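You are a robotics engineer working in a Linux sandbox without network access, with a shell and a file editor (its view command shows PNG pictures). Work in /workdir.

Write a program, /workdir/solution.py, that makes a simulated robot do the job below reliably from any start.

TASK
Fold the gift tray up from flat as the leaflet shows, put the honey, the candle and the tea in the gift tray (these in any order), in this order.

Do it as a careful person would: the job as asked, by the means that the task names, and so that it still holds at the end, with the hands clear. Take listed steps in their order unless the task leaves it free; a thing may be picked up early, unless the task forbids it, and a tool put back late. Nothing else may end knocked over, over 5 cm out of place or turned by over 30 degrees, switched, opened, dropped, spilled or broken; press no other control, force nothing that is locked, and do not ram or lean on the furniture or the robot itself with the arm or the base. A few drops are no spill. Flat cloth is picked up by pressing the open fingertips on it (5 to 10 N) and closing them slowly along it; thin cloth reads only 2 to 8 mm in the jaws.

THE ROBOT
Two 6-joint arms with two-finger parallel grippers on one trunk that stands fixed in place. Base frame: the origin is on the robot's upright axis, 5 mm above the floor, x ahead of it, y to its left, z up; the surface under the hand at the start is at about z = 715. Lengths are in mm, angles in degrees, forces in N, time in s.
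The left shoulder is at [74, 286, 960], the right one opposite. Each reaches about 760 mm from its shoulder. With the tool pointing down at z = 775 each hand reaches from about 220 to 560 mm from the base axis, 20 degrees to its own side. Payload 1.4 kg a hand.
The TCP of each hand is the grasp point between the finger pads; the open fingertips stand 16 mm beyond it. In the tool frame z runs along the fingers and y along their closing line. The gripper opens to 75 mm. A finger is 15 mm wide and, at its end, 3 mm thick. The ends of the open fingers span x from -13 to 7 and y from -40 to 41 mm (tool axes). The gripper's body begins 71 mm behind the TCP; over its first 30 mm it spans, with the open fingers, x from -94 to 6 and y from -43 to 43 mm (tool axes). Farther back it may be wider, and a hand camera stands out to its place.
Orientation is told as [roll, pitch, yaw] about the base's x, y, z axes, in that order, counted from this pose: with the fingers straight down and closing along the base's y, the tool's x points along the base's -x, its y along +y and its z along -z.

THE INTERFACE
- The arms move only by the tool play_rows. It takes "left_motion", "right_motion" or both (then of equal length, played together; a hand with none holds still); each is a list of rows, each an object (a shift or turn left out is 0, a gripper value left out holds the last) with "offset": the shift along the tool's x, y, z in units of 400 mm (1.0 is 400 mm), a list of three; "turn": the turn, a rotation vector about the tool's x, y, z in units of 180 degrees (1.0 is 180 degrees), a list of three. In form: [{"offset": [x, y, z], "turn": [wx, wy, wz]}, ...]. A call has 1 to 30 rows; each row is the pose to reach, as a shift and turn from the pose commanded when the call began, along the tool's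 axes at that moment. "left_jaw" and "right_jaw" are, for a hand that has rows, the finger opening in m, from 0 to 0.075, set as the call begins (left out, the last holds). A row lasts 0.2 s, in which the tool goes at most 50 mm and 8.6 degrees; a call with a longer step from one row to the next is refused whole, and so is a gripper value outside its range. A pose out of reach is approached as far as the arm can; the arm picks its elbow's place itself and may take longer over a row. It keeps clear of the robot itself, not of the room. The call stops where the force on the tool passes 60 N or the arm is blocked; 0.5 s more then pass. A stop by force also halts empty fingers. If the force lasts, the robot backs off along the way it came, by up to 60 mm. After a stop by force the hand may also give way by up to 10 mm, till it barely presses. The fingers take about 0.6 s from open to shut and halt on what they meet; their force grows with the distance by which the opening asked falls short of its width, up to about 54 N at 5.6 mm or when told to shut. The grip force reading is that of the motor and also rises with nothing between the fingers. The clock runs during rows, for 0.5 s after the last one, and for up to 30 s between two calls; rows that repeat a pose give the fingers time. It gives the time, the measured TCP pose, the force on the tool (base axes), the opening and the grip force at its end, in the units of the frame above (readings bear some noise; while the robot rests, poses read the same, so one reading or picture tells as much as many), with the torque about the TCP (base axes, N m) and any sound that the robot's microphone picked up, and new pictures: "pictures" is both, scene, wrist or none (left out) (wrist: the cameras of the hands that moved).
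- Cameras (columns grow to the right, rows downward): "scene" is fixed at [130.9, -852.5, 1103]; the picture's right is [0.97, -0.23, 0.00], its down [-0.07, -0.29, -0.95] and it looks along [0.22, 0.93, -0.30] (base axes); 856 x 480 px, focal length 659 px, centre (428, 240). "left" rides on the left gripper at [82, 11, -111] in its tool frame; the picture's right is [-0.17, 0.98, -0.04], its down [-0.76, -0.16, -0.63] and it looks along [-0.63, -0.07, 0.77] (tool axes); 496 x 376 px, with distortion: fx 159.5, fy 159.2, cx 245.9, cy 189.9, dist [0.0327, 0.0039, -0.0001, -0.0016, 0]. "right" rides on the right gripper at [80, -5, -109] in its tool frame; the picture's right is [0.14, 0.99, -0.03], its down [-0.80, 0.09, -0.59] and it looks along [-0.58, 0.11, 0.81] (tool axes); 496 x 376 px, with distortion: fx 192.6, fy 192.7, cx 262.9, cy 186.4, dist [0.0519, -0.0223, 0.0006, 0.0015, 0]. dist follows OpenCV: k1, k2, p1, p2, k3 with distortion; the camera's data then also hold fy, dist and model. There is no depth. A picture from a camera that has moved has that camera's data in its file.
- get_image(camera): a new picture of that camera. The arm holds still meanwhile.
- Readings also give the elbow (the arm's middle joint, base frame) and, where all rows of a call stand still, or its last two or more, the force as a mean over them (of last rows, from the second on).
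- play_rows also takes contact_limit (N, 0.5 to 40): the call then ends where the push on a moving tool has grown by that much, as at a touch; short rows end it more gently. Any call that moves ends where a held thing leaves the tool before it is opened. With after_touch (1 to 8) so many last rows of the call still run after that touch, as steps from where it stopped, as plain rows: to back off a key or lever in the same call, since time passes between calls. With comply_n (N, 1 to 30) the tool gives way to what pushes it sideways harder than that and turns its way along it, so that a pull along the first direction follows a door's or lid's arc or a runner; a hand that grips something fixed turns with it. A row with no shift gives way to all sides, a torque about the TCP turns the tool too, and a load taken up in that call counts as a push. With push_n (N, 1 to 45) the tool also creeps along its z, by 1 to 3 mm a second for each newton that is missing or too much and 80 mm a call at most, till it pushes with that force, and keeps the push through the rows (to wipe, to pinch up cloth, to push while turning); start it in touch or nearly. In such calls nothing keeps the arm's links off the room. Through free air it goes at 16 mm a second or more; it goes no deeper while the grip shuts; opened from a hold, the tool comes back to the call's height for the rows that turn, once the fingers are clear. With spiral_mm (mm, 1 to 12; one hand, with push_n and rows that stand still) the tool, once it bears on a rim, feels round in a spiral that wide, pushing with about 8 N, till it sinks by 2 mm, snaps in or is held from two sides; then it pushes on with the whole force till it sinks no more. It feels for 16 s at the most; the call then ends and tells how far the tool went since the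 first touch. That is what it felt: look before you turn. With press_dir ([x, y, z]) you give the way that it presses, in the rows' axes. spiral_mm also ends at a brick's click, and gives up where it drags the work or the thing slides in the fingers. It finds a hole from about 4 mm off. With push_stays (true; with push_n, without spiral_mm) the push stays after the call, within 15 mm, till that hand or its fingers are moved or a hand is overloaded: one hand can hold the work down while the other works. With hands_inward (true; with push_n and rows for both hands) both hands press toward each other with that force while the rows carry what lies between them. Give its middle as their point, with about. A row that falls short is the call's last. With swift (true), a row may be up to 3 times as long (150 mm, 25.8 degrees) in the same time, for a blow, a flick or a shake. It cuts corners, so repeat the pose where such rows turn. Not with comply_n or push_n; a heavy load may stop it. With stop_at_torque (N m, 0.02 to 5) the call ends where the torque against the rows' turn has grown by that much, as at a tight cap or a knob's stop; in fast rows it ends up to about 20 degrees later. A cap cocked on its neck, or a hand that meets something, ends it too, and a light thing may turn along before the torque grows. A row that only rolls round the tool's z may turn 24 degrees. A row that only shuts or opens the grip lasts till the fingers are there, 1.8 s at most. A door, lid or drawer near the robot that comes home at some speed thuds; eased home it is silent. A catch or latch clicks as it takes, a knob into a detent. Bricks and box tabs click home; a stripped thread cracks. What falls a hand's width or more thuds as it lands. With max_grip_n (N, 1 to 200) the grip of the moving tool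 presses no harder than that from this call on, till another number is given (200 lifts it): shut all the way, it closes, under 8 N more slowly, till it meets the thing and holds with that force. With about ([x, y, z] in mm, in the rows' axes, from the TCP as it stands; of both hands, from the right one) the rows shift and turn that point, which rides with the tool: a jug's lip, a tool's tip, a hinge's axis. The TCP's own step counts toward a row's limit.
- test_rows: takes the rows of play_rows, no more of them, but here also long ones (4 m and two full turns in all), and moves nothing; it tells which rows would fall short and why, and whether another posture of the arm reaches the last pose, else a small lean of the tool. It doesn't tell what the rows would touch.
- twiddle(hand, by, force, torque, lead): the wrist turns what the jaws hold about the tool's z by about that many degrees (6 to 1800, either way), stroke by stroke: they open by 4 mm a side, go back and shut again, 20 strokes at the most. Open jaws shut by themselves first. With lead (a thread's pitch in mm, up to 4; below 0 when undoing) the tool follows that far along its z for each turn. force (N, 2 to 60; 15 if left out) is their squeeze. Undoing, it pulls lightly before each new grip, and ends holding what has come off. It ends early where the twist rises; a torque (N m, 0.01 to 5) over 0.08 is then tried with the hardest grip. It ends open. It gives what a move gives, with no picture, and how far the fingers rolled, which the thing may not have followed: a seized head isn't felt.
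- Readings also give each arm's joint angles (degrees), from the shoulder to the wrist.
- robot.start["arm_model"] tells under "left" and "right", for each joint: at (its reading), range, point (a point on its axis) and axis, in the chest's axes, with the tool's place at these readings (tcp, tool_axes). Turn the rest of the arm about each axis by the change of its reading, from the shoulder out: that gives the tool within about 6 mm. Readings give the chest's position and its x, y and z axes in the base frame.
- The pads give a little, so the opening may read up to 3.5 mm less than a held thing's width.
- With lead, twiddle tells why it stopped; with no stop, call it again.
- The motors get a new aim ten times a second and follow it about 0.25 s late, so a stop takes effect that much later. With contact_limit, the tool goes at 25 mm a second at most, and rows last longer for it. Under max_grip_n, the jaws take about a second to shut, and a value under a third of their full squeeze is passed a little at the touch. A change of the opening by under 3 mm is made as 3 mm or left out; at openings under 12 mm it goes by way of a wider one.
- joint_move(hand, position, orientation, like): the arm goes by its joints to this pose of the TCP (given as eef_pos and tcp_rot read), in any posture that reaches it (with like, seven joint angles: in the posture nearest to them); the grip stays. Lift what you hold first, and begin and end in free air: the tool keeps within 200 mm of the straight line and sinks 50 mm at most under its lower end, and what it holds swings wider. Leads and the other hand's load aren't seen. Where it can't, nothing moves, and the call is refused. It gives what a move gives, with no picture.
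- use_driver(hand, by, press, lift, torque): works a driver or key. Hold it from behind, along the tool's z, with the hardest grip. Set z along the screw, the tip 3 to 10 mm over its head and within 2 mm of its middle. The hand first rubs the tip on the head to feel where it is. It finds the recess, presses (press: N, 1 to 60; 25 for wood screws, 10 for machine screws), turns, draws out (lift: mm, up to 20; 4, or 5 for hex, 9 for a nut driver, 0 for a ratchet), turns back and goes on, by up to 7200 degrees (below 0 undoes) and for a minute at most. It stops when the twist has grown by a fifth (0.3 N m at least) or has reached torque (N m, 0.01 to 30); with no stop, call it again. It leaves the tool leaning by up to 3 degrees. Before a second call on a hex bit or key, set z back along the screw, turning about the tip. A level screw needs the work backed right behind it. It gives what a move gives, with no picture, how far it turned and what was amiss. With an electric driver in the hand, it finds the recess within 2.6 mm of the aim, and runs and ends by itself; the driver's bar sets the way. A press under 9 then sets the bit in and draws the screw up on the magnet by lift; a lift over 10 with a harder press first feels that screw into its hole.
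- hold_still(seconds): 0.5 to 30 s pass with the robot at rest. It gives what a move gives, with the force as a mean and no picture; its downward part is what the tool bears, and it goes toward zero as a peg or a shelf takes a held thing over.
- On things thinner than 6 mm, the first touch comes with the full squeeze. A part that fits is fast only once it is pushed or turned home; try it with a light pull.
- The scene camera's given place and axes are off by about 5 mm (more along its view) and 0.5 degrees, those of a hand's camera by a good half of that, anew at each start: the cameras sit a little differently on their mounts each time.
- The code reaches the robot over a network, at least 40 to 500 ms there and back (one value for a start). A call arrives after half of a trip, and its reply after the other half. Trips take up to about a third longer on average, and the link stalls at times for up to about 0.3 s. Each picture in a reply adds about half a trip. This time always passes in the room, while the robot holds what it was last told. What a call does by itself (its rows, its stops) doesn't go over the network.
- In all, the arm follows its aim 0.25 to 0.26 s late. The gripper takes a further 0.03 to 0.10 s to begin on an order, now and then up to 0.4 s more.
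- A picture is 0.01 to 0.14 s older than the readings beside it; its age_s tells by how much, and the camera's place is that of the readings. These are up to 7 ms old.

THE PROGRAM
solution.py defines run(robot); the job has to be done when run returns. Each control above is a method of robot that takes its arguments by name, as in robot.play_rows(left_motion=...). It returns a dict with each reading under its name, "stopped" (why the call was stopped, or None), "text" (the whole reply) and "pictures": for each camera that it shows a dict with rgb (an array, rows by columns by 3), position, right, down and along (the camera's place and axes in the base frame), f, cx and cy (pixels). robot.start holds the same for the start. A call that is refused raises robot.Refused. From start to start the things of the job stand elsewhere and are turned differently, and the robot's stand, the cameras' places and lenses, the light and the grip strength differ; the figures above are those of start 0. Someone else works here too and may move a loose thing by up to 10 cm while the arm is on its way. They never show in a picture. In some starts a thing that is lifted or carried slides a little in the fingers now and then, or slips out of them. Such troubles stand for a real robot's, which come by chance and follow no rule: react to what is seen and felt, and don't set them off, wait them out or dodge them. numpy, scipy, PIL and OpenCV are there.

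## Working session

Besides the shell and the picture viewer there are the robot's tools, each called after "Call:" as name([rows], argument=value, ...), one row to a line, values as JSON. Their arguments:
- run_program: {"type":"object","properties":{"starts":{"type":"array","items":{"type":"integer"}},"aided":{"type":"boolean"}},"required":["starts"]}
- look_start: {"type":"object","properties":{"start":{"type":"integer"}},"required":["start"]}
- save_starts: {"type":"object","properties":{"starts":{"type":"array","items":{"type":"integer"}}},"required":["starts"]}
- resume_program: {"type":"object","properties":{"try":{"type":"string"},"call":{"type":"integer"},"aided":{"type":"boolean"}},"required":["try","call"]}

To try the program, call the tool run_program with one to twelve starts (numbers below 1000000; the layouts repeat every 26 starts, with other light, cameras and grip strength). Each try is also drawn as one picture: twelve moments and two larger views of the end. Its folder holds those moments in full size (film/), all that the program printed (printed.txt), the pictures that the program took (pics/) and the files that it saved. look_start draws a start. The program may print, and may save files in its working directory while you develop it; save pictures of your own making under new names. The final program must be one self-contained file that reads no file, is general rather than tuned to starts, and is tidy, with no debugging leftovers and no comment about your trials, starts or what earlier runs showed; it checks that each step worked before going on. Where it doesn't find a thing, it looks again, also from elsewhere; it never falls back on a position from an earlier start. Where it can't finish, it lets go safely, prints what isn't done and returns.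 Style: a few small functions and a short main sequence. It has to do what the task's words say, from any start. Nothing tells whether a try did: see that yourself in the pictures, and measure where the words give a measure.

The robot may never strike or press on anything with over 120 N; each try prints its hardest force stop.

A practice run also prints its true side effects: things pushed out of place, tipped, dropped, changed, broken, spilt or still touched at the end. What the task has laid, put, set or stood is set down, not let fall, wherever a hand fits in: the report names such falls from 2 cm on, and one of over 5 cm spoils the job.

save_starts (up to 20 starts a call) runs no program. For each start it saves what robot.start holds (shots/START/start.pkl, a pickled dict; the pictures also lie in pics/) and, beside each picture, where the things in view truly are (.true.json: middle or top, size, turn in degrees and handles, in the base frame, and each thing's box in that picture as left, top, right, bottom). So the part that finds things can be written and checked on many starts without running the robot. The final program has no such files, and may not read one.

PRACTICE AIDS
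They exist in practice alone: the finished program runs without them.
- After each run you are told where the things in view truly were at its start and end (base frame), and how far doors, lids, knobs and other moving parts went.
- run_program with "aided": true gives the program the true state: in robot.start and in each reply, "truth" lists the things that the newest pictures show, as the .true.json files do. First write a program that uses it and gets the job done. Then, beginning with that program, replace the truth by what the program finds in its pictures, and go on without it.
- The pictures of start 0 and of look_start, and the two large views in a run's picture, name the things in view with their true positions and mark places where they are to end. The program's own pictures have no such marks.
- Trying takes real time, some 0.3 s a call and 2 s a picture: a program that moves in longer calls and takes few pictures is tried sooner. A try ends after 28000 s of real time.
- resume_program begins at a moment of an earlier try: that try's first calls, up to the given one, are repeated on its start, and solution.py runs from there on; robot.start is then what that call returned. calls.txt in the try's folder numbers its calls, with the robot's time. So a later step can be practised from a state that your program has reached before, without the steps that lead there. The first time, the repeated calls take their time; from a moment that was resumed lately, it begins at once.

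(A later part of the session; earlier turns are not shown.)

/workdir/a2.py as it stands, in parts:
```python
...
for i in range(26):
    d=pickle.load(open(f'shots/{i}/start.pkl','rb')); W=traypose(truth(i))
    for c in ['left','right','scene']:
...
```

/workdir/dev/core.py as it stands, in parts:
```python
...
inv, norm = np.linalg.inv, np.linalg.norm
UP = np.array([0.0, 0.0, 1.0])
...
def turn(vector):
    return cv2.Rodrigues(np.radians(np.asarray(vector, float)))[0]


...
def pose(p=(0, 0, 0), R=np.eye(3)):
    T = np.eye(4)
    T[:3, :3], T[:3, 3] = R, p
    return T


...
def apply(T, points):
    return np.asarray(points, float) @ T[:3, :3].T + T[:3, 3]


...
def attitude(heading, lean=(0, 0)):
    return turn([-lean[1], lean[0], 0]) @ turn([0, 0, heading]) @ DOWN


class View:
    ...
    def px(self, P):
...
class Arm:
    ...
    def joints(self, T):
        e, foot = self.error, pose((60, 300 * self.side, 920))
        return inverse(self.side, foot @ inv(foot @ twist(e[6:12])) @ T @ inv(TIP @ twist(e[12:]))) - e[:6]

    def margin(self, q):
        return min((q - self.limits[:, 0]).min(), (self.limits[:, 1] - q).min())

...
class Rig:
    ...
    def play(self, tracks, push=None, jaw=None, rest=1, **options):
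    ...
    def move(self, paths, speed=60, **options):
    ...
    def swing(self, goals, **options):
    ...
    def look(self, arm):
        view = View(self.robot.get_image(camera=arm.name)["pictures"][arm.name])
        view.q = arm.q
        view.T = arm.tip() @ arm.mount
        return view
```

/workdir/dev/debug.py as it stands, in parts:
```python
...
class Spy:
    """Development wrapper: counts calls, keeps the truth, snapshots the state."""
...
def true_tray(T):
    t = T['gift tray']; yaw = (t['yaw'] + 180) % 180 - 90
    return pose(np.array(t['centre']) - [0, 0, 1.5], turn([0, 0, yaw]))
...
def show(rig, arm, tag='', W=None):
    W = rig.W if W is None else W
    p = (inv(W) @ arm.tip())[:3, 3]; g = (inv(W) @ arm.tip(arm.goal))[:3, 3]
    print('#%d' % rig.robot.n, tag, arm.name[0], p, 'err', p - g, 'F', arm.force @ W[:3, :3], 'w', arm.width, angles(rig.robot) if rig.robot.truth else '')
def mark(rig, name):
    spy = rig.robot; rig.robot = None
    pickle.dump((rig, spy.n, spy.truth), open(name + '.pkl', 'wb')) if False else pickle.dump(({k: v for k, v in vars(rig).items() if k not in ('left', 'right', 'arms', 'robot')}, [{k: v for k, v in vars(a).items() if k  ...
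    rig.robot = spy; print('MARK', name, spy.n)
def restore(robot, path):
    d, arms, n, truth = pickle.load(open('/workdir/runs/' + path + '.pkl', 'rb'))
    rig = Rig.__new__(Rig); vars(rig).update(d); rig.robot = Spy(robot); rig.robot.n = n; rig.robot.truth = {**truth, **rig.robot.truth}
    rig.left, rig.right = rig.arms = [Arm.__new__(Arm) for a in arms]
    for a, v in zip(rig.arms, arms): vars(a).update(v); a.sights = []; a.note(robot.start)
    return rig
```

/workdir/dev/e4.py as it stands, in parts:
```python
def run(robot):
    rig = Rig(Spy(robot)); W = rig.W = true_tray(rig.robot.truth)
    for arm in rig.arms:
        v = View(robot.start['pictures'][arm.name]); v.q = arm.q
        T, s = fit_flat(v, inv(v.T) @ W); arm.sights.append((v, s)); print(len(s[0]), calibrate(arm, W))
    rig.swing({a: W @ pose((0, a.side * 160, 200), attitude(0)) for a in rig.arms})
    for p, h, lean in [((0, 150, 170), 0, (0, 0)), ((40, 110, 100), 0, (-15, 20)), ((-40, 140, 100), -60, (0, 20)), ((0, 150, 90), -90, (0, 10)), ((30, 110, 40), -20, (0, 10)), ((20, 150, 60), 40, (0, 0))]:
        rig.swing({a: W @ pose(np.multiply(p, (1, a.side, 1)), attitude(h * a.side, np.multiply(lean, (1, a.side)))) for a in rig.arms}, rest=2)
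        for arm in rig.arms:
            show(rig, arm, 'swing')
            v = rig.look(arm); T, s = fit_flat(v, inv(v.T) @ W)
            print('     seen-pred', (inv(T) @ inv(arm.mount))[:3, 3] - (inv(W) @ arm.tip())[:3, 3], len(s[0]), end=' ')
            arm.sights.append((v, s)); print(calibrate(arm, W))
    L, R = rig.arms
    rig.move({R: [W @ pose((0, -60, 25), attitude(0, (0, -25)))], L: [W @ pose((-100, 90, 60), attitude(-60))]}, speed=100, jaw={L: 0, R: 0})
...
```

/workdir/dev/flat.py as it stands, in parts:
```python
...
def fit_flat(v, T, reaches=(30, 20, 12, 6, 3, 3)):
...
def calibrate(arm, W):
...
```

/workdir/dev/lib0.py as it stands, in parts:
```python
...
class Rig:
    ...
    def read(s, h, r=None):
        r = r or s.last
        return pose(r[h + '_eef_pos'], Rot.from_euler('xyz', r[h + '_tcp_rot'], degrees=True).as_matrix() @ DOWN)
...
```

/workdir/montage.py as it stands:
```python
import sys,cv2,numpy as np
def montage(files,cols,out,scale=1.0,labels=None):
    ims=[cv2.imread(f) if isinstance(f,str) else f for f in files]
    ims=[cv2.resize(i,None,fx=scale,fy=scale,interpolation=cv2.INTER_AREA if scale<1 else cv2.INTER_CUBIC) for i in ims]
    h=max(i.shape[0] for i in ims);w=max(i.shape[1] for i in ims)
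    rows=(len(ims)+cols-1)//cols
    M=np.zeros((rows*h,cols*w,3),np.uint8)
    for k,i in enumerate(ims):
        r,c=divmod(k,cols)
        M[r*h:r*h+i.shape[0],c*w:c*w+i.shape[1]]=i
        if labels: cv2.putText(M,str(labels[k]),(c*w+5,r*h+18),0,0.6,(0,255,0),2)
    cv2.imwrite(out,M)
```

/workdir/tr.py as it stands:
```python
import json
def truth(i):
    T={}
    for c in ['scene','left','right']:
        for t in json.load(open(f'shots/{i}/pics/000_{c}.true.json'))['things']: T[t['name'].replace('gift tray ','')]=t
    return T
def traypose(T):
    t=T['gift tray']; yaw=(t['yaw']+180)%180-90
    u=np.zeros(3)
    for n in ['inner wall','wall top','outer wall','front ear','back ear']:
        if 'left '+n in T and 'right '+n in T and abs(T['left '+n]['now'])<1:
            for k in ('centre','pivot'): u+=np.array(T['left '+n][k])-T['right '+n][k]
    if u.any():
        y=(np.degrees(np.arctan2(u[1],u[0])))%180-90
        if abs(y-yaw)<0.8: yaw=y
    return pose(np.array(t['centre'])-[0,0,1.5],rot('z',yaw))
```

```bash
cd /workdir; head -42 runs/006_start2/printed.txt | cut -c1-200
```

```text
185 0.17679890966978765
201 0.15987451717422163
#2 swing l [  0.6 150.5 167.6] err [ 0.6  0.5 -2.4] F [ 0.1 -0.6  2. ] w 75.0 tray [343, -14, 728] -2 tilt 0 
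     seen-pred [ 1.1 -0.2  1.9] 167 0.2350328019772181
#3 swing r [  -0.3 -150.5  168.2] err [-0.3 -0.5 -1.8] F [ 1.2 -0.4  1. ] w 75.0 tray [343, -14, 728] -2 tilt 0 
     seen-pred [-1.4 -0.2 -2.5] 165 0.19730143626070845
#5 swing l [ 38.5 110.5  98.6] err [-1.5  0.5 -1.4] F [ 3.2 -0.8 -0.8] w 75.0 tray [343, -14, 728] -2 tilt 0 
     seen-pred [-3.1 -2.5 -1.7] 113 0.44458613394464547
#6 swing r [  38.4 -111.    97.8] err [-1.6 -1.  -2.2] F [ 2.   2.3 -0.3] w 75.0 tray [343, -14, 728] -2 tilt 0 
     seen-pred [-3.2 -0.4  0.6] 112 0.31731764893440756
#8 swing l [-41.4 142.   98.3] err [-1.4  2.  -1.7] F [ 1.7 -0.9  0.6] w 75.0 tray [343, -14, 728] -2 tilt 0 
     seen-pred [-2.6  4.3 -1. ] 175 0.43401500892806
#9 swing r [ -40.9 -141.3   99. ] err [-0.9 -1.3 -1. ] F [ 3.6  0.4 -0.8] w 75.0 tray [343, -14, 728] -2 tilt 0 
     seen-pred [-5.7  1.5  1.3] 168 0.37950996160292416
#11 swing l [ -0.4 151.   88.5] err [-0.4  1.  -1.5] F [-2.3  1.2  0.5] w 75.0 tray [343, -14, 728] -2 tilt 0 
     seen-pred [-0.9  1.2  0.1] 157 0.4388020313117459
#12 swing r [  -1.6 -150.8   89.6] err [-1.6 -0.8 -0.4] F [-2.7 -2.2 -0.6] w 75.0 tray [343, -14, 728] -2 tilt 0 
     seen-pred [-2.5  0.4 -0.6] 150 0.441465907548773
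#14 swing l [ 31.8 109.1  39.5] err [ 1.8 -0.9 -0.5] F [-3.2  1.3  0.9] w 75.0 tray [343, -14, 728] -2 tilt 0 
     seen-pred [ 9.3 -6.2 12. ] 44 0.6847142797297993
#15 swing r [  31.3 -109.8   39.8] err [ 1.3  0.2 -0.2] F [-3.2 -0.7  0.8] w 75.0 tray [343, -14, 728] -2 tilt 0 
     seen-pred [-0.9  0.8 -0.8] 80 0.4588912537534109
#17 swing l [ 17.  151.5  58.1] err [-3.   1.5 -1.9] F [ 2.8 -1.6 -1.1] w 75.0 tray [343, -14, 728] -2 tilt 0 
     seen-pred [-1.  -0.7 -0.3] 80 0.6841805561549984
#18 swing r [  16.8 -151.2   58.4] err [-3.2 -1.2 -1.6] F [ 2.3  0.9 -1.5] w 75.0 tray [343, -14, 728] -2 tilt 0 
     seen-pred [-0.9 -0.3 -0.7] 76 0.44684186369521567
   #21 TEXT left hand out of reach, approached as far as the arm can: row 5 (row 5: the arm would meet the robot's body; short by 5.0 mm and 3.0 degrees)
#21  l [-122.9   74.1   29.6] err [ 9.1 14.1 14.6] F [0.3 0.5 1.6] w 0.0 tray [343, -14, 728] -2 tilt 0 
#21  r [  1.1 -60.7  23.7] err [ 1.1 -0.7 -1.3] F [-2.5 -1.8  0.7] w 0.0 tray [343, -14, 728] -2 tilt 0 
   #22 TEXT left hand out of reach, approached as far as the arm can: row 1 (row 1: the arm would meet the robot's body; short by 9.0 mm and 2.0 degrees)
#24  l [-122.1   73.5   29.7] err [ 9.9 13.5 14.7] F [0.2 0.5 1.6] w 0.0 tray [343, -14, 728] -2 tilt 0 
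#24  r [ -0.6 -59.2  25.3] err [-0.6  0.8  0.3] F [-0.7 -0.7 -2.3] w 0.0 tray [343, -14, 728] -2 tilt 0 
MARK ready 24
#25  r [ -1.  -58.9   6.2] err [-1.   1.1  5.2] F [-0.  -2.4  5.2] w 0.0 tray [343, -14, 728] -2 tilt 0 
#26  r [ -1.  -60.6   4.6] err [-1.  -0.6  3.6] F [ 0.1 -2.4 18.2] w 0.0 tray [343, -14, 728] -2 tilt 0 
   #28 TEXT left hand out of reach, approached as far as the arm can: row 2 (row 2: the arm would meet the robot's body; short by 6.0 mm and 0.0 degrees)
#28  l [-122.1   73.5   29.7] err [ 9.9 13.5 23.7] F [-0.2  0.8  2.5] w 0.0 tray [343, -14, 728] -2 tilt 0 
#29  l [-122.1   73.5   29.7] err [ 9.9 13.5 26.7] F [0.6 0.2 1.1] w 0.0 tray [343, -14, 728] -2 tilt 0 
   #30 TEXT left hand out of reach, approached as far as the arm can: row 1 (row 1: the arm would meet the robot's body; short by 3.0 mm and 0.0 degrees)
#30  l [-122.1   73.5   29.7] err [ 9.9 13.5 29.7] F [1.1 0.2 1.3] w 0.0 tray [343, -14, 728] -2 tilt 0 
#31  l [-122.1   73.5   29.7] err [ 9.9 13.5 32.7] F [-0.5  0.5  1.8] w 0.0 tray [343, -14, 728] -2 tilt 0 
#32  l [-122.1   73.5   29.7] err [ 9.9 13.5 34.7] F [0.8 0.5 0.7] w 0.0 tray [343, -14, 728] -2 tilt 0 
```

View /workdir/runs/006_start2/film.png

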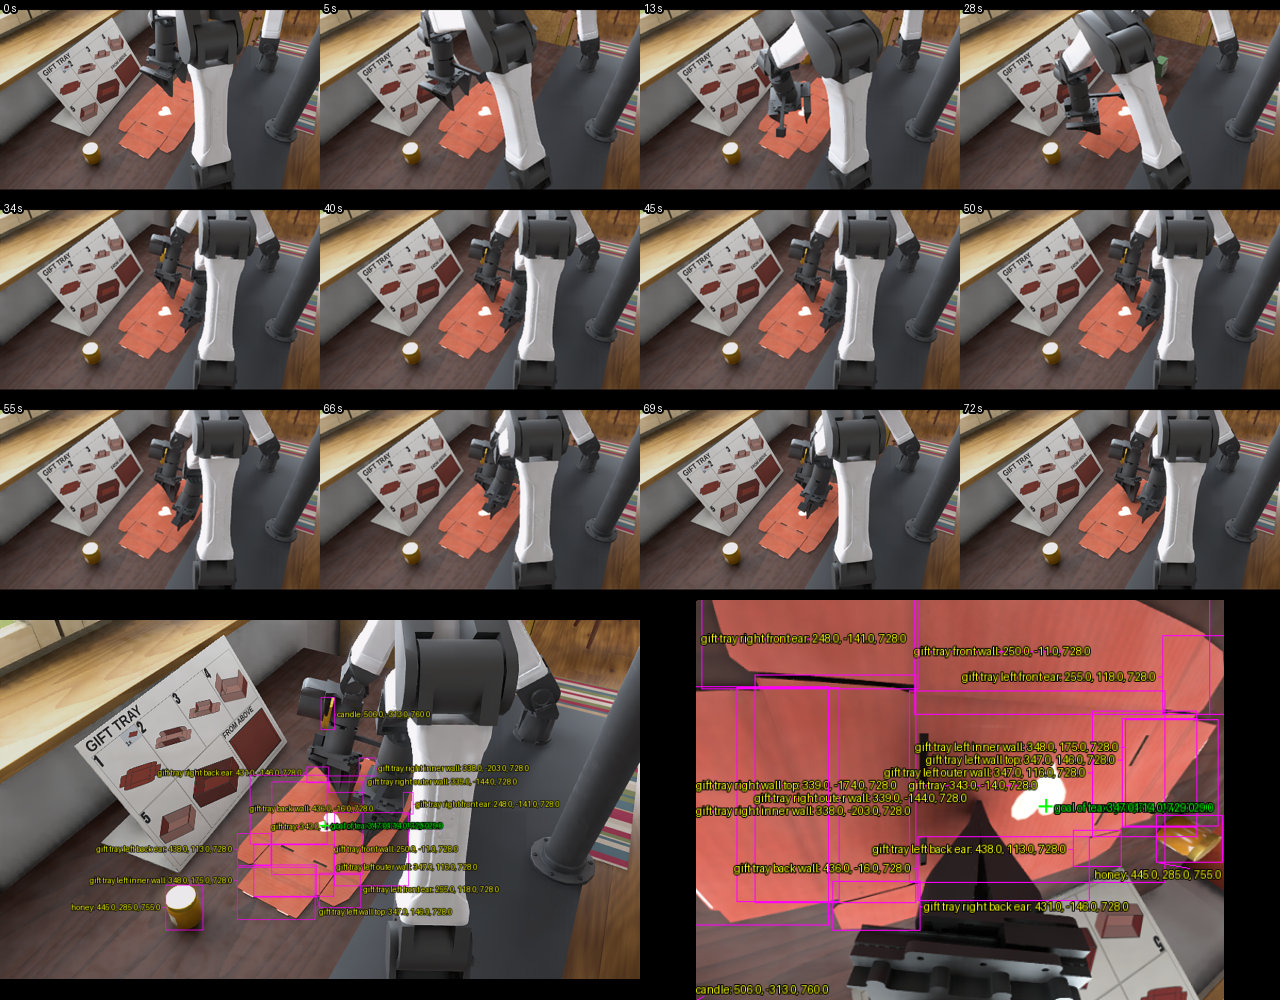

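```bash
cd /workdir; cat > env.py <<'E'
for f in ['dev/core.py','dev/flat.py','dev/debug.py']: exec(open(f).read())
from montage import montage
def rot(a,d): return turn(np.eye(3)['xyz'.index(a)]*d)
exec(open('tr.py').read())
def shot(i): return pickle.load(open(f'shots/{i}/start.pkl','rb'))
E
cat > a9.py <<'E'
exec(open('env.py').read())
ims=[]
for i in range(26):
    d=shot(i); Tr=truth(i); W=traypose(Tr)
    v=View(d['pictures']['scene' if i not in (2,4) else 'right'])
    T=inv(v.T) if i not in (2,4) else fit_flat(v,inv(v.T)@W)[0]@inv(W)
    k=0.33
    y,x=np.meshgrid(np.arange(550,-550,-1/k),np.arange(850,50,-1/k))
    uv=v.px(apply(T,np.stack([x,y,0*x+W[2,3]],-1))).astype(np.float32)
    im=cv2.remap(v.rgb[...,::-1].copy(),uv[...,0],uv[...,1],cv2.INTER_LINEAR)
    P=lambda p:(int((550-p[1])*k),int((850-p[0])*k))
    for n in ('honey','candle','tea'): cv2.circle(im,P(Tr[n]['centre']),9,(0,255,0))
    for xx in (200,400,600): cv2.line(im,P((xx,20)),P((xx,-20)),(255,255,0))
    ims.append(im)
montage(ims,5,'m1.png',1,list(range(26)))
def tri(obs):
    A=np.zeros((3,3));b=np.zeros(3)
    for i,u in obs:
        v=View(shot(i)['pictures']['scene']); d=v.T[:3,:3]@[*((np.array(u)-v.c)/v.f),1]; d/=norm(d); M=np.eye(3)-np.outer(d,d); A+=M; b+=M@v.T[:3,3]
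    return np.linalg.solve(A,b)
print(tri([(3,(298/.7,(593-336)/.7)),(4,((1035-599)/.7,(613-336)/.7)),(8,((1399-1198)/.7,(938-672)/.7))]),tri([(3,(299/.7,(617-336)/.7)),(4,((1033-599)/.7,(638-336)/.7)),(8,((1405-1198)/.7,(962-672)/.7))]))
E
python3 a9.py
```

```text
[ 172.3 -423.5  843.3] [ 173.8 -427.1  785.8]
```

View /workdir/m1.png

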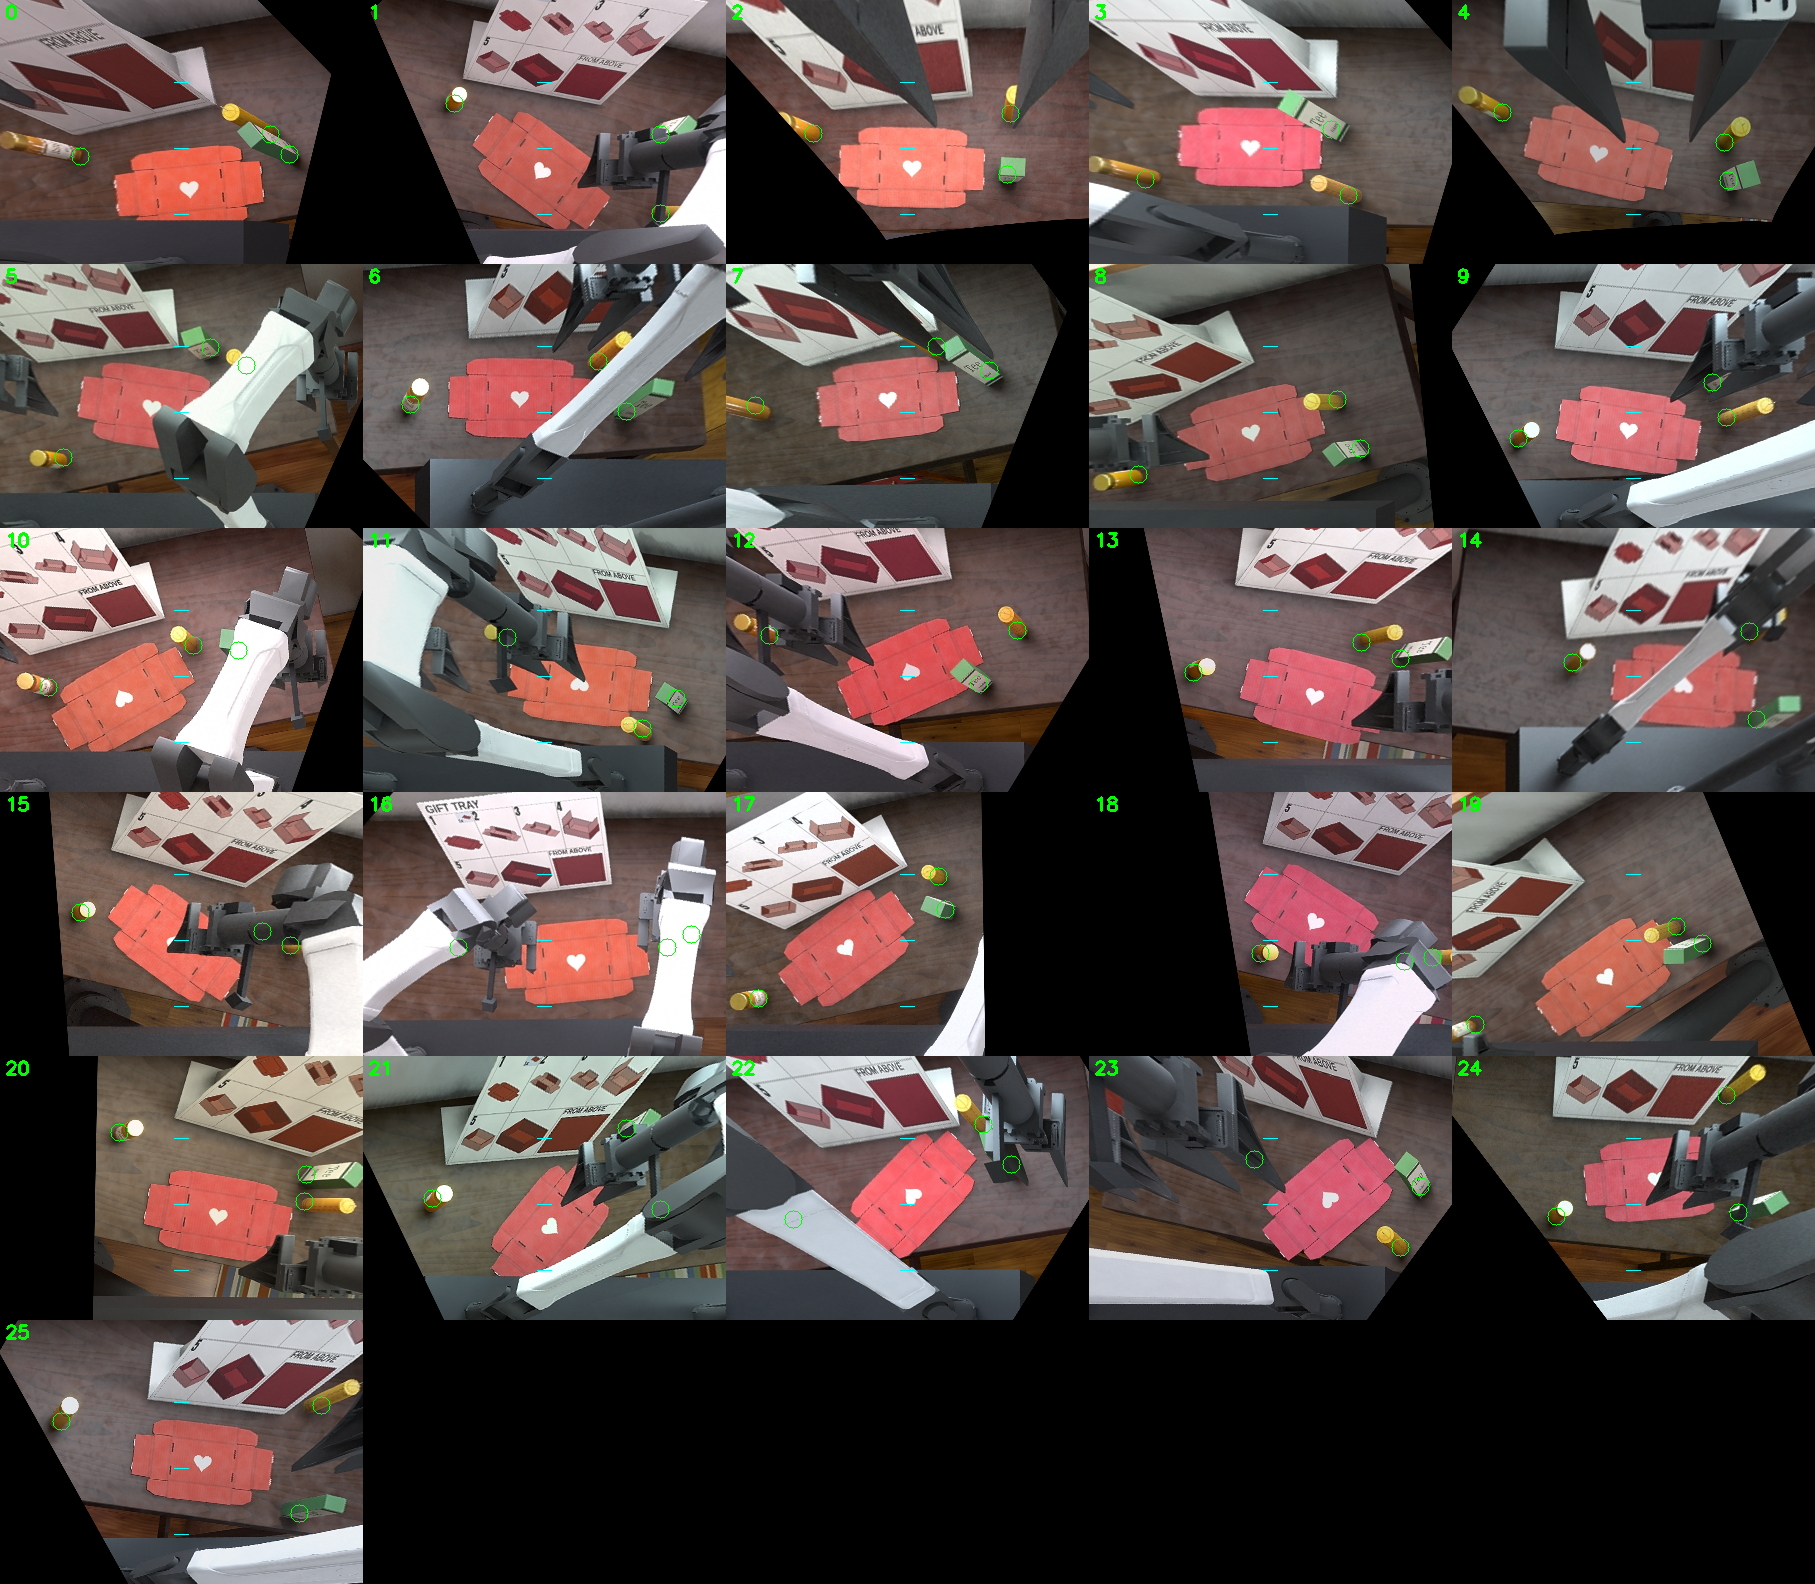

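```bash
cd /workdir; sed -i 's/((30, 110, 40), -20, (0, 10)), ((20, 150, 60), 40, (0, 0))/((0, 110, 70), -30, (0, 20)), ((0, 150, 110), 40, (0, 10))/' dev/e4.py; cat dev/core.py dev/flat.py dev/debug.py dev/e4.py > solution.py
```

```text
(no output)
```

Call:
run_program(starts=[25], aided=true)

```text
start 25: the program crashed; ended at 0 s after 0 calls; force stops 0; side effects: none; picture: runs/007_start25/film.png
truly, at the start (base frame, mm): gift tray middle [416.0, -82.0, 717.0], turned -97.0 degrees; honey middle [543.0, 363.0, 746.0], turned 72.0 degrees; gift tray inside top [420.0, -82.0, 718.0], turned -97.0 degrees; candle middle [591.0, -423.0, 749.0], turned -9.0 degrees; tea middle [265.0, -357.0, 752.0], turned -104.0 degrees; gift tray right front ear middle [309.0, -199.0, 717.0], turned to 0.0 degrees (shut 90.0, open 0.0); gift tray left front ear middle [340.0, 58.0, 717.0], turned to 0.0 degrees (shut 90.0, open 0.0); gift tray right inner wall middle [393.0, -269.0, 717.0], turned to 0.0 degrees (shut 90.0, open 0.0); gift tray right wall top middle [396.0, -240.0, 717.0], turned to 0.0 degrees (shut 90.0, open 0.0); gift tray right outer wall middle [400.0, -211.0, 717.0], turned to 0.0 degrees (shut 90.0, open 0.0); gift tray front wall middle [323.0, -70.0, 717.0], turned to 0.0 degrees (shut 90.0, open 0.0); gift tray left outer wall middle [431.0, 47.0, 717.0], turned to 0.0 degrees (shut 90.0, open 0.0); gift tray left wall top middle [435.0, 77.0, 717.0], turned to 0.0 degrees (shut 90.0, open 0.0); gift tray left inner wall middle [438.0, 106.0, 717.0], turned to 0.0 degrees (shut 90.0, open 0.0); gift tray right back ear middle [491.0, -221.0, 717.0], turned to 0.0 degrees (shut 90.0, open 0.0); gift tray back wall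 middle [508.0, -93.0, 717.0], turned to 0.0 degrees (shut 90.0, open 0.0)
truly, at the end (base frame, mm): gift tray middle [416.0, -82.0, 717.0], turned -97.0 degrees; honey middle [543.0, 363.0, 746.0], turned 72.0 degrees; gift tray inside top [420.0, -82.0, 718.0], turned -97.0 degrees; candle middle [591.0, -423.0, 749.0], turned -9.0 degrees; tea middle [265.0, -357.0, 752.0], turned -104.0 degrees; gift tray right front ear middle [309.0, -199.0, 717.0], turned to 0.0 degrees (shut 90.0, open 0.0); gift tray left front ear middle [340.0, 58.0, 717.0], turned to 0.0 degrees (shut 90.0, open 0.0); gift tray right inner wall middle [393.0, -269.0, 717.0], turned to 0.0 degrees (shut 90.0, open 0.0); gift tray right wall top middle [396.0, -240.0, 717.0], turned to 0.0 degrees (shut 90.0, open 0.0); gift tray right outer wall middle [400.0, -211.0, 717.0], turned to 0.0 degrees (shut 90.0, open 0.0); gift tray front wall middle [323.0, -70.0, 717.0], turned to 0.0 degrees (shut 90.0, open 0.0); gift tray left outer wall middle [431.0, 47.0, 717.0], turned to 0.0 degrees (shut 90.0, open 0.0); gift tray left wall top middle [435.0, 77.0, 717.0], turned to 0.0 degrees (shut 90.0, open 0.0); gift tray left inner wall middle [438.0, 106.0, 717.0], turned to 0.0 degrees (shut 90.0, open 0.0); gift tray right back ear middle [491.0, -221.0, 717.0], turned to 0.0 degrees (shut 90.0, open 0.0); gift tray back wall middle [508.0, -93.0, 717.0], turned to 0.0 degrees (shut 90.0, open 0.0)
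truly, parts that move: gift tray right front ear turns from 90 (shut) to 0 (open) degrees: 0 at the start, 0 to 0 on the way, 0 at the end; gift tray left front ear turns from 90 (shut) to 0 (open) degrees: 0 at the start, 0 to 0 on the way, 0 at the end; gift tray right inner wall turns from 90 (shut) to 0 (open) degrees: 0 at the start, 0 to 0 on the way, 0 at the end; gift tray right wall top turns from 90 (shut) to 0 (open) degrees: 0 at the start, 0 to 0 on the way, 0 at the end; gift tray right outer wall turns from 90 (shut) to 0 (open) degrees: 0 at the start, 0 to 0 on the way, 0 at the end; gift tray front wall turns from 90 (shut) to 0 (open) degrees: 0 at the start, 0 to 0 on the way, 0 at the end; gift tray left outer wall turns from 90 (shut) to 0 (open) degrees: 0 at the start, 0 to 0 on the way, 0 at the end; gift tray left wall top turns from 90 (shut) to 0 (open) degrees: 0 at the start, 0 to 0 on the way, 0 at the end
194 0.17018120629770356
188 0.17732311170589163
Traceback (most recent call last):
  File "solution.py", line 296, in run
    rig.swing({a: W @ pose((0, a.side * 160, 200), attitude(0)) for a in rig.arms})
    ~~~~~~~~~^^^^^^^^^^^^^^^^^^^^^^^^^^^^^^^^^^^^^^^^^^^^^^^^^^^^^^^^^^^^^^^^^^^^^^
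  File "solution.py", line 185, in swing
    if arm.margin(q) < 0: raise RuntimeError("reach %s %s" % (arm.name, q))
                          ^^^^^^^^^^^^^^^^^^^^^^^^^^^^^^^^^^^^^^^^^^^^^^^^^
RuntimeError: reach left [26.8 53.2 37.4 90.9 88.9 22.2]
```

```bash
cd /workdir; cat >> dev/debug.py <<'E'
def adapt(arm, T):
    d = np.array([60, 300 * arm.side, 0]) - T[:3, 3]; d[2] = 0; d /= norm(d)
    for a in range(0, 50, 3):
        U = pose(T[:3, 3], turn(np.cross(UP, d) * a) @ T[:3, :3])
        if arm.margin(arm.joints(U)) > 5: return U
    raise RuntimeError('no reach %s' % arm.joints(T))
def begin(robot):
    rig = Rig(Spy(robot)); W = rig.W = true_tray(rig.robot.truth)
    for arm in rig.arms:
        v = View(robot.start['pictures'][arm.name]); v.q = arm.q
        T, s = fit_flat(v, inv(v.T) @ W); arm.sights.append((v, s)); calibrate(arm, W)
    rig.swing({a: adapt(a, W @ pose((0, a.side * 160, 200), attitude(0))) for a in rig.arms})
    for p, h, lean in [((0, 150, 170), 0, (0, 0)), ((40, 110, 100), 0, (-15, 20)), ((-40, 140, 100), -60, (0, 20)), ((0, 150, 90), -90, (0, 10)), ((0, 110, 70), -30, (0, 20)), ((0, 150, 110), 40, (0, 10))]:
        rig.swing({a: adapt(a, W @ pose(np.multiply(p, (1, a.side, 1)), attitude(h * a.side, np.multiply(lean, (1, a.side))))) for a in rig.arms}, rest=2)
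        for arm in rig.arms:
            v = rig.look(arm); T, s = fit_flat(v, inv(v.T) @ W)
            arm.sights.append((v, s)); rms = calibrate(arm, W)
    print('cal', rms)
    return rig
E
cat > dev/e4.py <<'E'
def run(robot):
    rig = begin(robot); W = rig.W; L, R = rig.arms
    rig.move({R: [W @ pose((0, -60, 25), attitude(0, (0, -25)))], L: [W @ pose((-100, 90, 60), attitude(-60))]}, speed=100, jaw={L: 0, R: 0})
    rig.move({L: [W @ pose((-132, 60, 15), attitude(-90, (-15, 0)))]})
    rig.move({R: [W @ pose((0, -60, 1), attitude(0, (0, -25)))]}, speed=25); show(rig, R)
    rig.play({R: [R.goal]}, push={R: (0, 0, -10)}, rest=3); show(rig, R)
    mark(rig, 'ready')
    rig.look(L)
    A = attitude(-90, (-15, 0))
    for z in (6, 3, 0, -3, -5):
        rig.move({L: [W @ pose((-132, 60, z), A)]}, speed=20); show(rig, L)
    for x in (-126, -121, -116, -111, -106):
        rig.move({L: [W @ pose((x, 60, -2), A)]}, speed=20); show(rig, L)
    for a in (2, 5, 10, 15, 20, 30, 45, 60, 75, 90):
        r = np.radians(a); pre = 15 * max(0, 1 - a / 60)
        rig.move({L: [W @ pose((-66.5 - (52 - pre) * np.cos(r) - 3, 60, (50 - pre) * np.sin(r)), A)]}, speed=20); show(rig, L, a)
    rig.look(L); rig.robot.get_image(camera='scene'); rig.look(L)
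    rig.move({L: [W @ pose((-125, 60, 40), A)]}, speed=40); show(rig, L, 'back')
    mark(rig, 'end')
E
cat dev/core.py dev/flat.py dev/debug.py dev/e4.py > solution.py
```

```text
(no output)
```

Call:
run_program(starts=[25], aided=true)

```text
start 25: the program ran to its end; ended at 67 s after 48 calls; force stops 0; side effects: gift is still touched; picture: runs/008_start25/film.png
truly, at the start (base frame, mm): gift tray middle [416.0, -82.0, 717.0], turned -97.0 degrees; honey middle [543.0, 363.0, 746.0], turned 72.0 degrees; gift tray inside top [420.0, -82.0, 718.0], turned -97.0 degrees; candle middle [591.0, -423.0, 749.0], turned -9.0 degrees; tea middle [265.0, -357.0, 752.0], turned -104.0 degrees; gift tray right front ear middle [309.0, -199.0, 717.0], turned to 0.0 degrees (shut 90.0, open 0.0); gift tray left front ear middle [340.0, 58.0, 717.0], turned to 0.0 degrees (shut 90.0, open 0.0); gift tray right inner wall middle [393.0, -269.0, 717.0], turned to 0.0 degrees (shut 90.0, open 0.0); gift tray right wall top middle [396.0, -240.0, 717.0], turned to 0.0 degrees (shut 90.0, open 0.0); gift tray right outer wall middle [400.0, -211.0, 717.0], turned to 0.0 degrees (shut 90.0, open 0.0); gift tray front wall middle [323.0, -70.0, 717.0], turned to 0.0 degrees (shut 90.0, open 0.0); gift tray left outer wall middle [431.0, 47.0, 717.0], turned to 0.0 degrees (shut 90.0, open 0.0); gift tray left wall top middle [435.0, 77.0, 717.0], turned to 0.0 degrees (shut 90.0, open 0.0); gift tray left inner wall middle [438.0, 106.0, 717.0], turned to 0.0 degrees (shut 90.0, open 0.0); gift tray right back ear middle [491.0, -221.0, 717.0], turned to 0.0 degrees (shut 90.0, open 0.0); gift tray back wall middle [508.0, -93.0, 717.0], turned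 to 0.0 degrees (shut 90.0, open 0.0)
truly, at the end (base frame, mm): gift tray middle [419.0, -77.0, 717.0], turned -97.0 degrees; honey middle [543.0, 363.0, 746.0], turned 72.0 degrees; gift tray inside top [423.0, -77.0, 718.0], turned -97.0 degrees; candle middle [591.0, -423.0, 749.0], turned -9.0 degrees; tea middle [265.0, -357.0, 752.0], turned -104.0 degrees; gift tray right outer wall middle [404.0, -206.0, 717.0], turned to 0.0 degrees (shut 90.0, open 0.0); gift tray front wall middle [327.0, -66.0, 717.0], turned to 0.0 degrees (shut 90.0, open 0.0); gift tray right wall top middle [401.0, -236.0, 717.0], turned to -0.0 degrees (shut 90.0, open 0.0); gift tray left front ear middle [343.0, 62.0, 717.0], turned to 0.0 degrees (shut 90.0, open 0.0); gift tray right back ear middle [496.0, -216.0, 717.0], turned to 0.0 degrees (shut 90.0, open 0.0); gift tray back wall middle [512.0, -88.0, 717.0], turned to 0.0 degrees (shut 90.0, open 0.0); gift tray right front ear middle [313.0, -195.0, 717.0], turned to 0.0 degrees (shut 90.0, open 0.0); gift tray right inner wall middle [398.0, -265.0, 717.0], turned to -0.0 degrees (shut 90.0, open 0.0); gift tray left outer wall middle [434.0, 52.0, 717.0], turned to 0.0 degrees (shut 90.0, open 0.0); gift tray left wall top middle [438.0, 82.0, 717.0], turned to -0.0 degrees (shut 90.0, open 0.0); gift tray left inner wall middle [441.0, 111.0, 717.0], turned to -0.0 degrees (shut 90.0, open 0.0)
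truly, parts that move: gift tray right front ear turns from 90 (shut) to 0 (open) degrees: 0 at the start, 0 to 0 on the way, 0 at the end; gift tray left front ear turns from 90 (shut) to 0 (open) degrees: 0 at the start, 0 to 0 on the way, 0 at the end; gift tray right inner wall turns from 90 (shut) to 0 (open) degrees: 0 at the start, 0 to 0 on the way, -0 at the end; gift tray right wall top turns from 90 (shut) to 0 (open) degrees: 0 at the start, 0 to 0 on the way, -0 at the end; gift tray right outer wall turns from 90 (shut) to 0 (open) degrees: 0 at the start, 0 to 0 on the way, 0 at the end; gift tray front wall turns from 90 (shut) to 0 (open) degrees: 0 at the start, 0 to 0 on the way, 0 at the end; gift tray left outer wall turns from 90 (shut) to 0 (open) degrees: 0 at the start, 0 to 0 on the way, 0 at the end; gift tray left wall top turns from 90 (shut) to 0 (open) degrees: 0 at the start, 0 to 0 on the way, -0 at the end
  7.8] err [3.1 4.6 6.8] F [-1.3 -1.   4.6] w 0.0 tray [419, -78, 717] -7 tilt 0 
#23  r [  3.8 -56.1   5.2] err [3.8 3.9 4.2] F [-0.7 -1.1 13.5] w 0.0 tray [419, -77, 717] -7 tilt 0 
MARK ready 23
#25  l [-134.7   61.     4.5] err [-2.7  1.  -1.5] F [-0.2  0.1  1. ] w 0.0 tray [419, -77, 717] -7 tilt 0 
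#26  l [-135.1   61.7    0.4] err [-3.1  1.7 -2.6] F [-0.2 -0.2  0.9] w 0.0 tray [419, -77, 717] -7 tilt 0 
#27  l [-134.6   61.    -1.8] err [-2.6  1.  -1.8] F [ 0.  -0.4  2.2] w 0.0 tray [419, -77, 717] -7 tilt 0 
#28  l [-134.5   60.8   -2.3] err [-2.5  0.8  0.7] F [0.4 0.3 3.4] w 0.0 tray [419, -77, 717] -7 tilt 0 
#29  l [-134.4   60.9   -2.2] err [-2.4  0.9  2.8] F [-0.5  0.2  3.9] w 0.0 tray [419, -77, 717] -7 tilt 0 
#30  l [-129.    62.9   -2.1] err [-3.   2.9 -0.1] F [-2.5  1.9  1.8] w 0.0 tray [419, -77, 717] -7 tilt 0 
#31  l [-123.8   63.2   -1.8] err [-2.8  3.2  0.2] F [-2.4  0.9  1. ] w 0.0 tray [419, -77, 717] -7 tilt 0 
#32  l [-120.4   63.4   -2. ] err [-4.4  3.4 -0. ] F [-3.3  2.5  2.4] w 0.0 tray [419, -77, 717] -7 tilt 0 
#33  l [-120.1   63.5   -2.1] err [-9.1  3.5 -0.1] F [-4.6  4.   3.5] w 0.0 tray [419, -77, 717] -7 tilt 0 
#34  l [-120.1   63.5   -2.4] err [-14.1   3.5  -0.4] F [-5.3  3.1  4. ] w 0.0 tray [419, -77, 717] -7 tilt 0 
#35 2 l [-120.1   63.4   -1.3] err [-13.1   3.4  -2.6] F [ 0.1 -1.   0.4] w 0.0 tray [419, -77, 717] -7 tilt 0 
#36 5 l [-120.6   63.1   -1.2] err [-13.    3.1  -4.3] F [ 1.2 -2.6 -1.9] w 0.0 tray [419, -77, 717] -7 tilt 0 
#37 10 l [-119.2   61.1    3.9] err [-10.8   1.1  -2.6] F [ 1.8 -2.6 -2.2] w 0.0 tray [419, -77, 717] -7 tilt 0 
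#38 15 l [-118.3   60.6    7.2] err [-9.4  0.6 -2.9] F [ 1.1 -2.9 -1.6] w 0.0 tray [419, -77, 717] -7 tilt 0 
#39 20 l [-118.6   61.     8.4] err [-9.6  1.  -5.3] F [ 1.  -1.  -1.3] w 0.0 tray [419, -77, 717] -7 tilt 0 
#40 30 l [-112.2   54.2   20.9] err [-4.2 -5.8 -0.4] F [-0.8 -0.6 -1.5] w 0.0 tray [419, -77, 717] -7 tilt 0 
#41 45 l [-106.9   59.4   29.9] err [-3.3 -0.6 -2.8] F [ 0.5 -1.4 -2.3] w 0.0 tray [419, -77, 717] -7 tilt 0 
#42 60 l [-98.3  59.3  39.4] err [-2.8 -0.7 -3.9] F [-0.8 -0.4 -2. ] w 0.0 tray [419, -77, 717] -7 tilt 0 
#43 75 l [-85.7  59.6  47. ] err [-2.7 -0.4 -1.3] F [-3.4  3.6  0.4] w 0.0 tray [419, -77, 717] -7 tilt 0 
#44 90 l [-71.   59.5  48.4] err [-1.5 -0.5 -1.6] F [-2.5  2.3  1. ] w 0.0 tray [419, -77, 717] -7 tilt 0 
#48 back l [-127.    61.1   36.3] err [-2.   1.1 -3.7] F [ 1.7 -3.4 -1.2] w 0.0 tray [419, -77, 717] -7 tilt 0 
MARK end 48
```

```bash
cd /workdir; head -5 runs/008_start25/printed.txt; ls runs/008_start25/film runs/008_start25/pics | tr '\n' ' '; python3 -c "
from montage import *
import glob
f=sorted(glob.glob('runs/008_start25/film/*'))
print(cv2.imread(f[0]).shape)
montage([cv2.resize(cv2.imread(x)[130:440,300:720],None,fx=1.3,fy=1.3) for x in f[6:10]]+['runs/008_start25/pics/'+x for x in sorted(__import__('os').listdir('runs/008_start25/pics')) if x.endswith('left.png')][-3:-1],3,'m1.png')"
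```

```text
cal 0.5543863546538694
#22  r [  3.1 -55.4   7.8] err [3.1 4.6 6.8] F [-1.3 -1.   4.6] w 0.0 tray [419, -78, 717] -7 tilt 0 
#23  r [  3.8 -56.1   5.2] err [3.8 3.9 4.2] F [-0.7 -1.1 13.5] w 0.0 tray [419, -77, 717] -7 tilt 0 
MARK ready 23
#25  l [-134.7   61.     4.5] err [-2.7  1.  -1.5] F [-0.2  0.1  1. ] w 0.0 tray [419, -77, 717] -7 tilt 0 
runs/008_start25/film: 00_0s.png 01_5s.png 02_13s.png 03_21s.png 04_26s.png 05_34s.png 06_45s.png 07_50s.png 08_56s.png 09_62s.png 10_64s.png 11_67s.png  runs/008_start25/pics: 000_left.json 000_left.png 000_right.json 000_right.png 000_scene.json 000_scene.png 003_left.json 003_left.png 004_right.json 004_right.png 007_left.json 007_left.png 008_right.json 008_right.png 011_left.json 011_left.png 012_right.json 012_right.png 014_left.json 014_left.png 015_right.json 015_right.png 018_left.json 018_left.png 019_right.json 019_right.png 022_left.json 022_left.png 023_right.json 023_right.png 029_left.json 029_left.png 055_left.json 055_left.png 056_scene.json 056_scene.png 057_left.json 057_left.png (400, 640, 3)
```

View /workdir/m1.png

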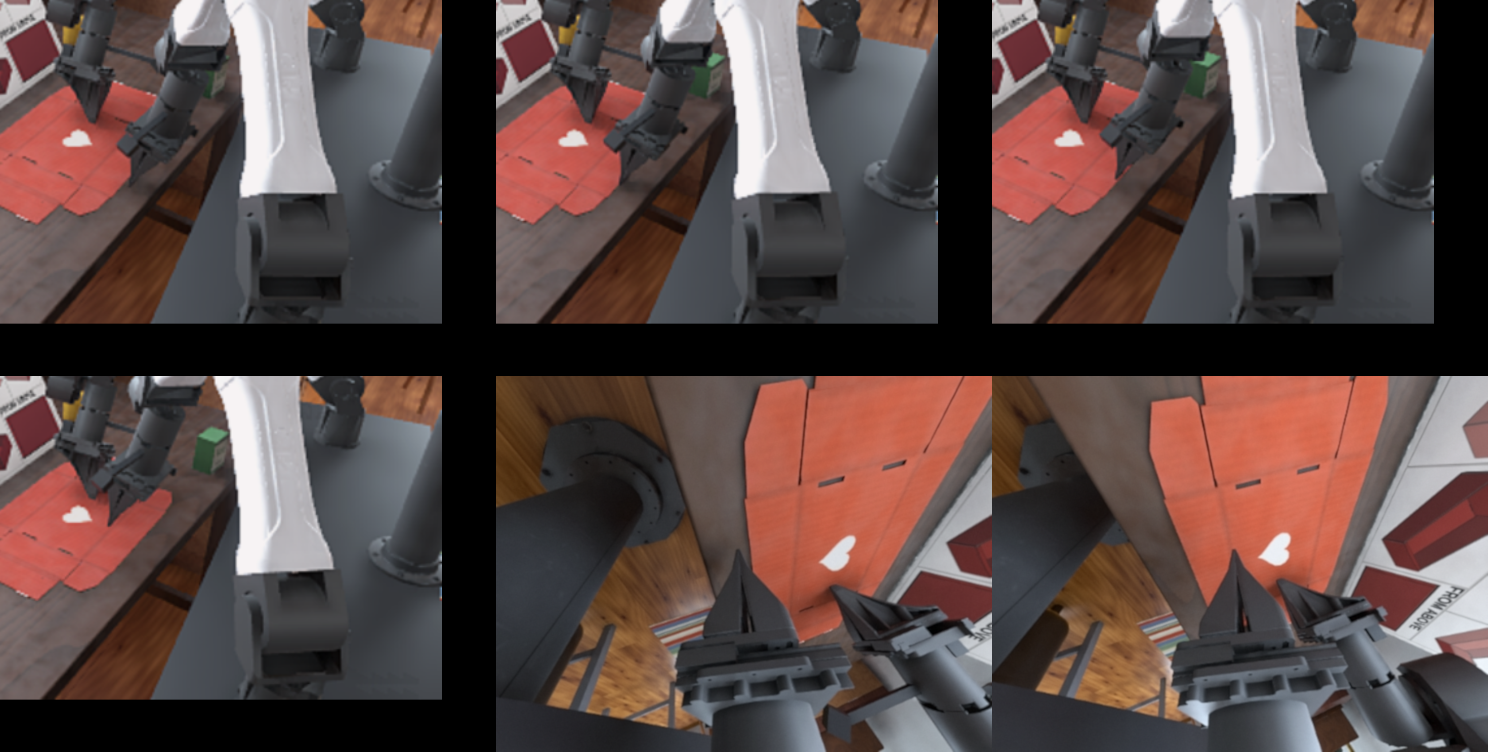

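```bash
cd /workdir; cat > dev/e5.py <<'E'
def run(robot):
    rig = restore(robot, '008_start25/ready'); W = rig.W; L, R = rig.arms
    rig.look(L)
    A = attitude(-90, (-15, 0))
    rig.move({L: [W @ pose((-130, 60, -3), A)]}, speed=20); show(rig, L)
    rig.move({L: [W @ pose((-119, 60, -3), A)]}, speed=20); show(rig, L)
    rig.play({L: [L.goal]}, push={L: W[:3,:3] @ (6, 0, 0)}, rest=2); show(rig, L)
    arc = lambda a: W @ pose((-69 - 51 * np.cos(np.radians(a)), 60, -2 + 51 * np.sin(np.radians(a))), A)
    for a in (5, 15, 30, 45):
        r = np.radians(a)
        rig.move({L: [arc(a)]}, speed=30, push={L: W[:3,:3] @ (6 * np.cos(r), 0, 1 - 4 * np.sin(r))}); show(rig, L, a)
    rig.look(L)
    for a in (60, 75, 90):
        r = np.radians(a)
        rig.move({L: [W @ pose((-69 - 40 * np.cos(r), 60, 40 * np.sin(r)), A)]}, speed=30); show(rig, L, a)
    rig.look(L)
    rig.move({L: [W @ pose((-125, 60, 40), A)]}, speed=40); show(rig, L, 'back')
    mark(rig, 'end')
E
cat > mk.sh <<'E'
cat dev/core.py dev/flat.py dev/debug.py dev/$1.py > solution.py
E
sh mk.sh e5
```

```text
(no output)
```

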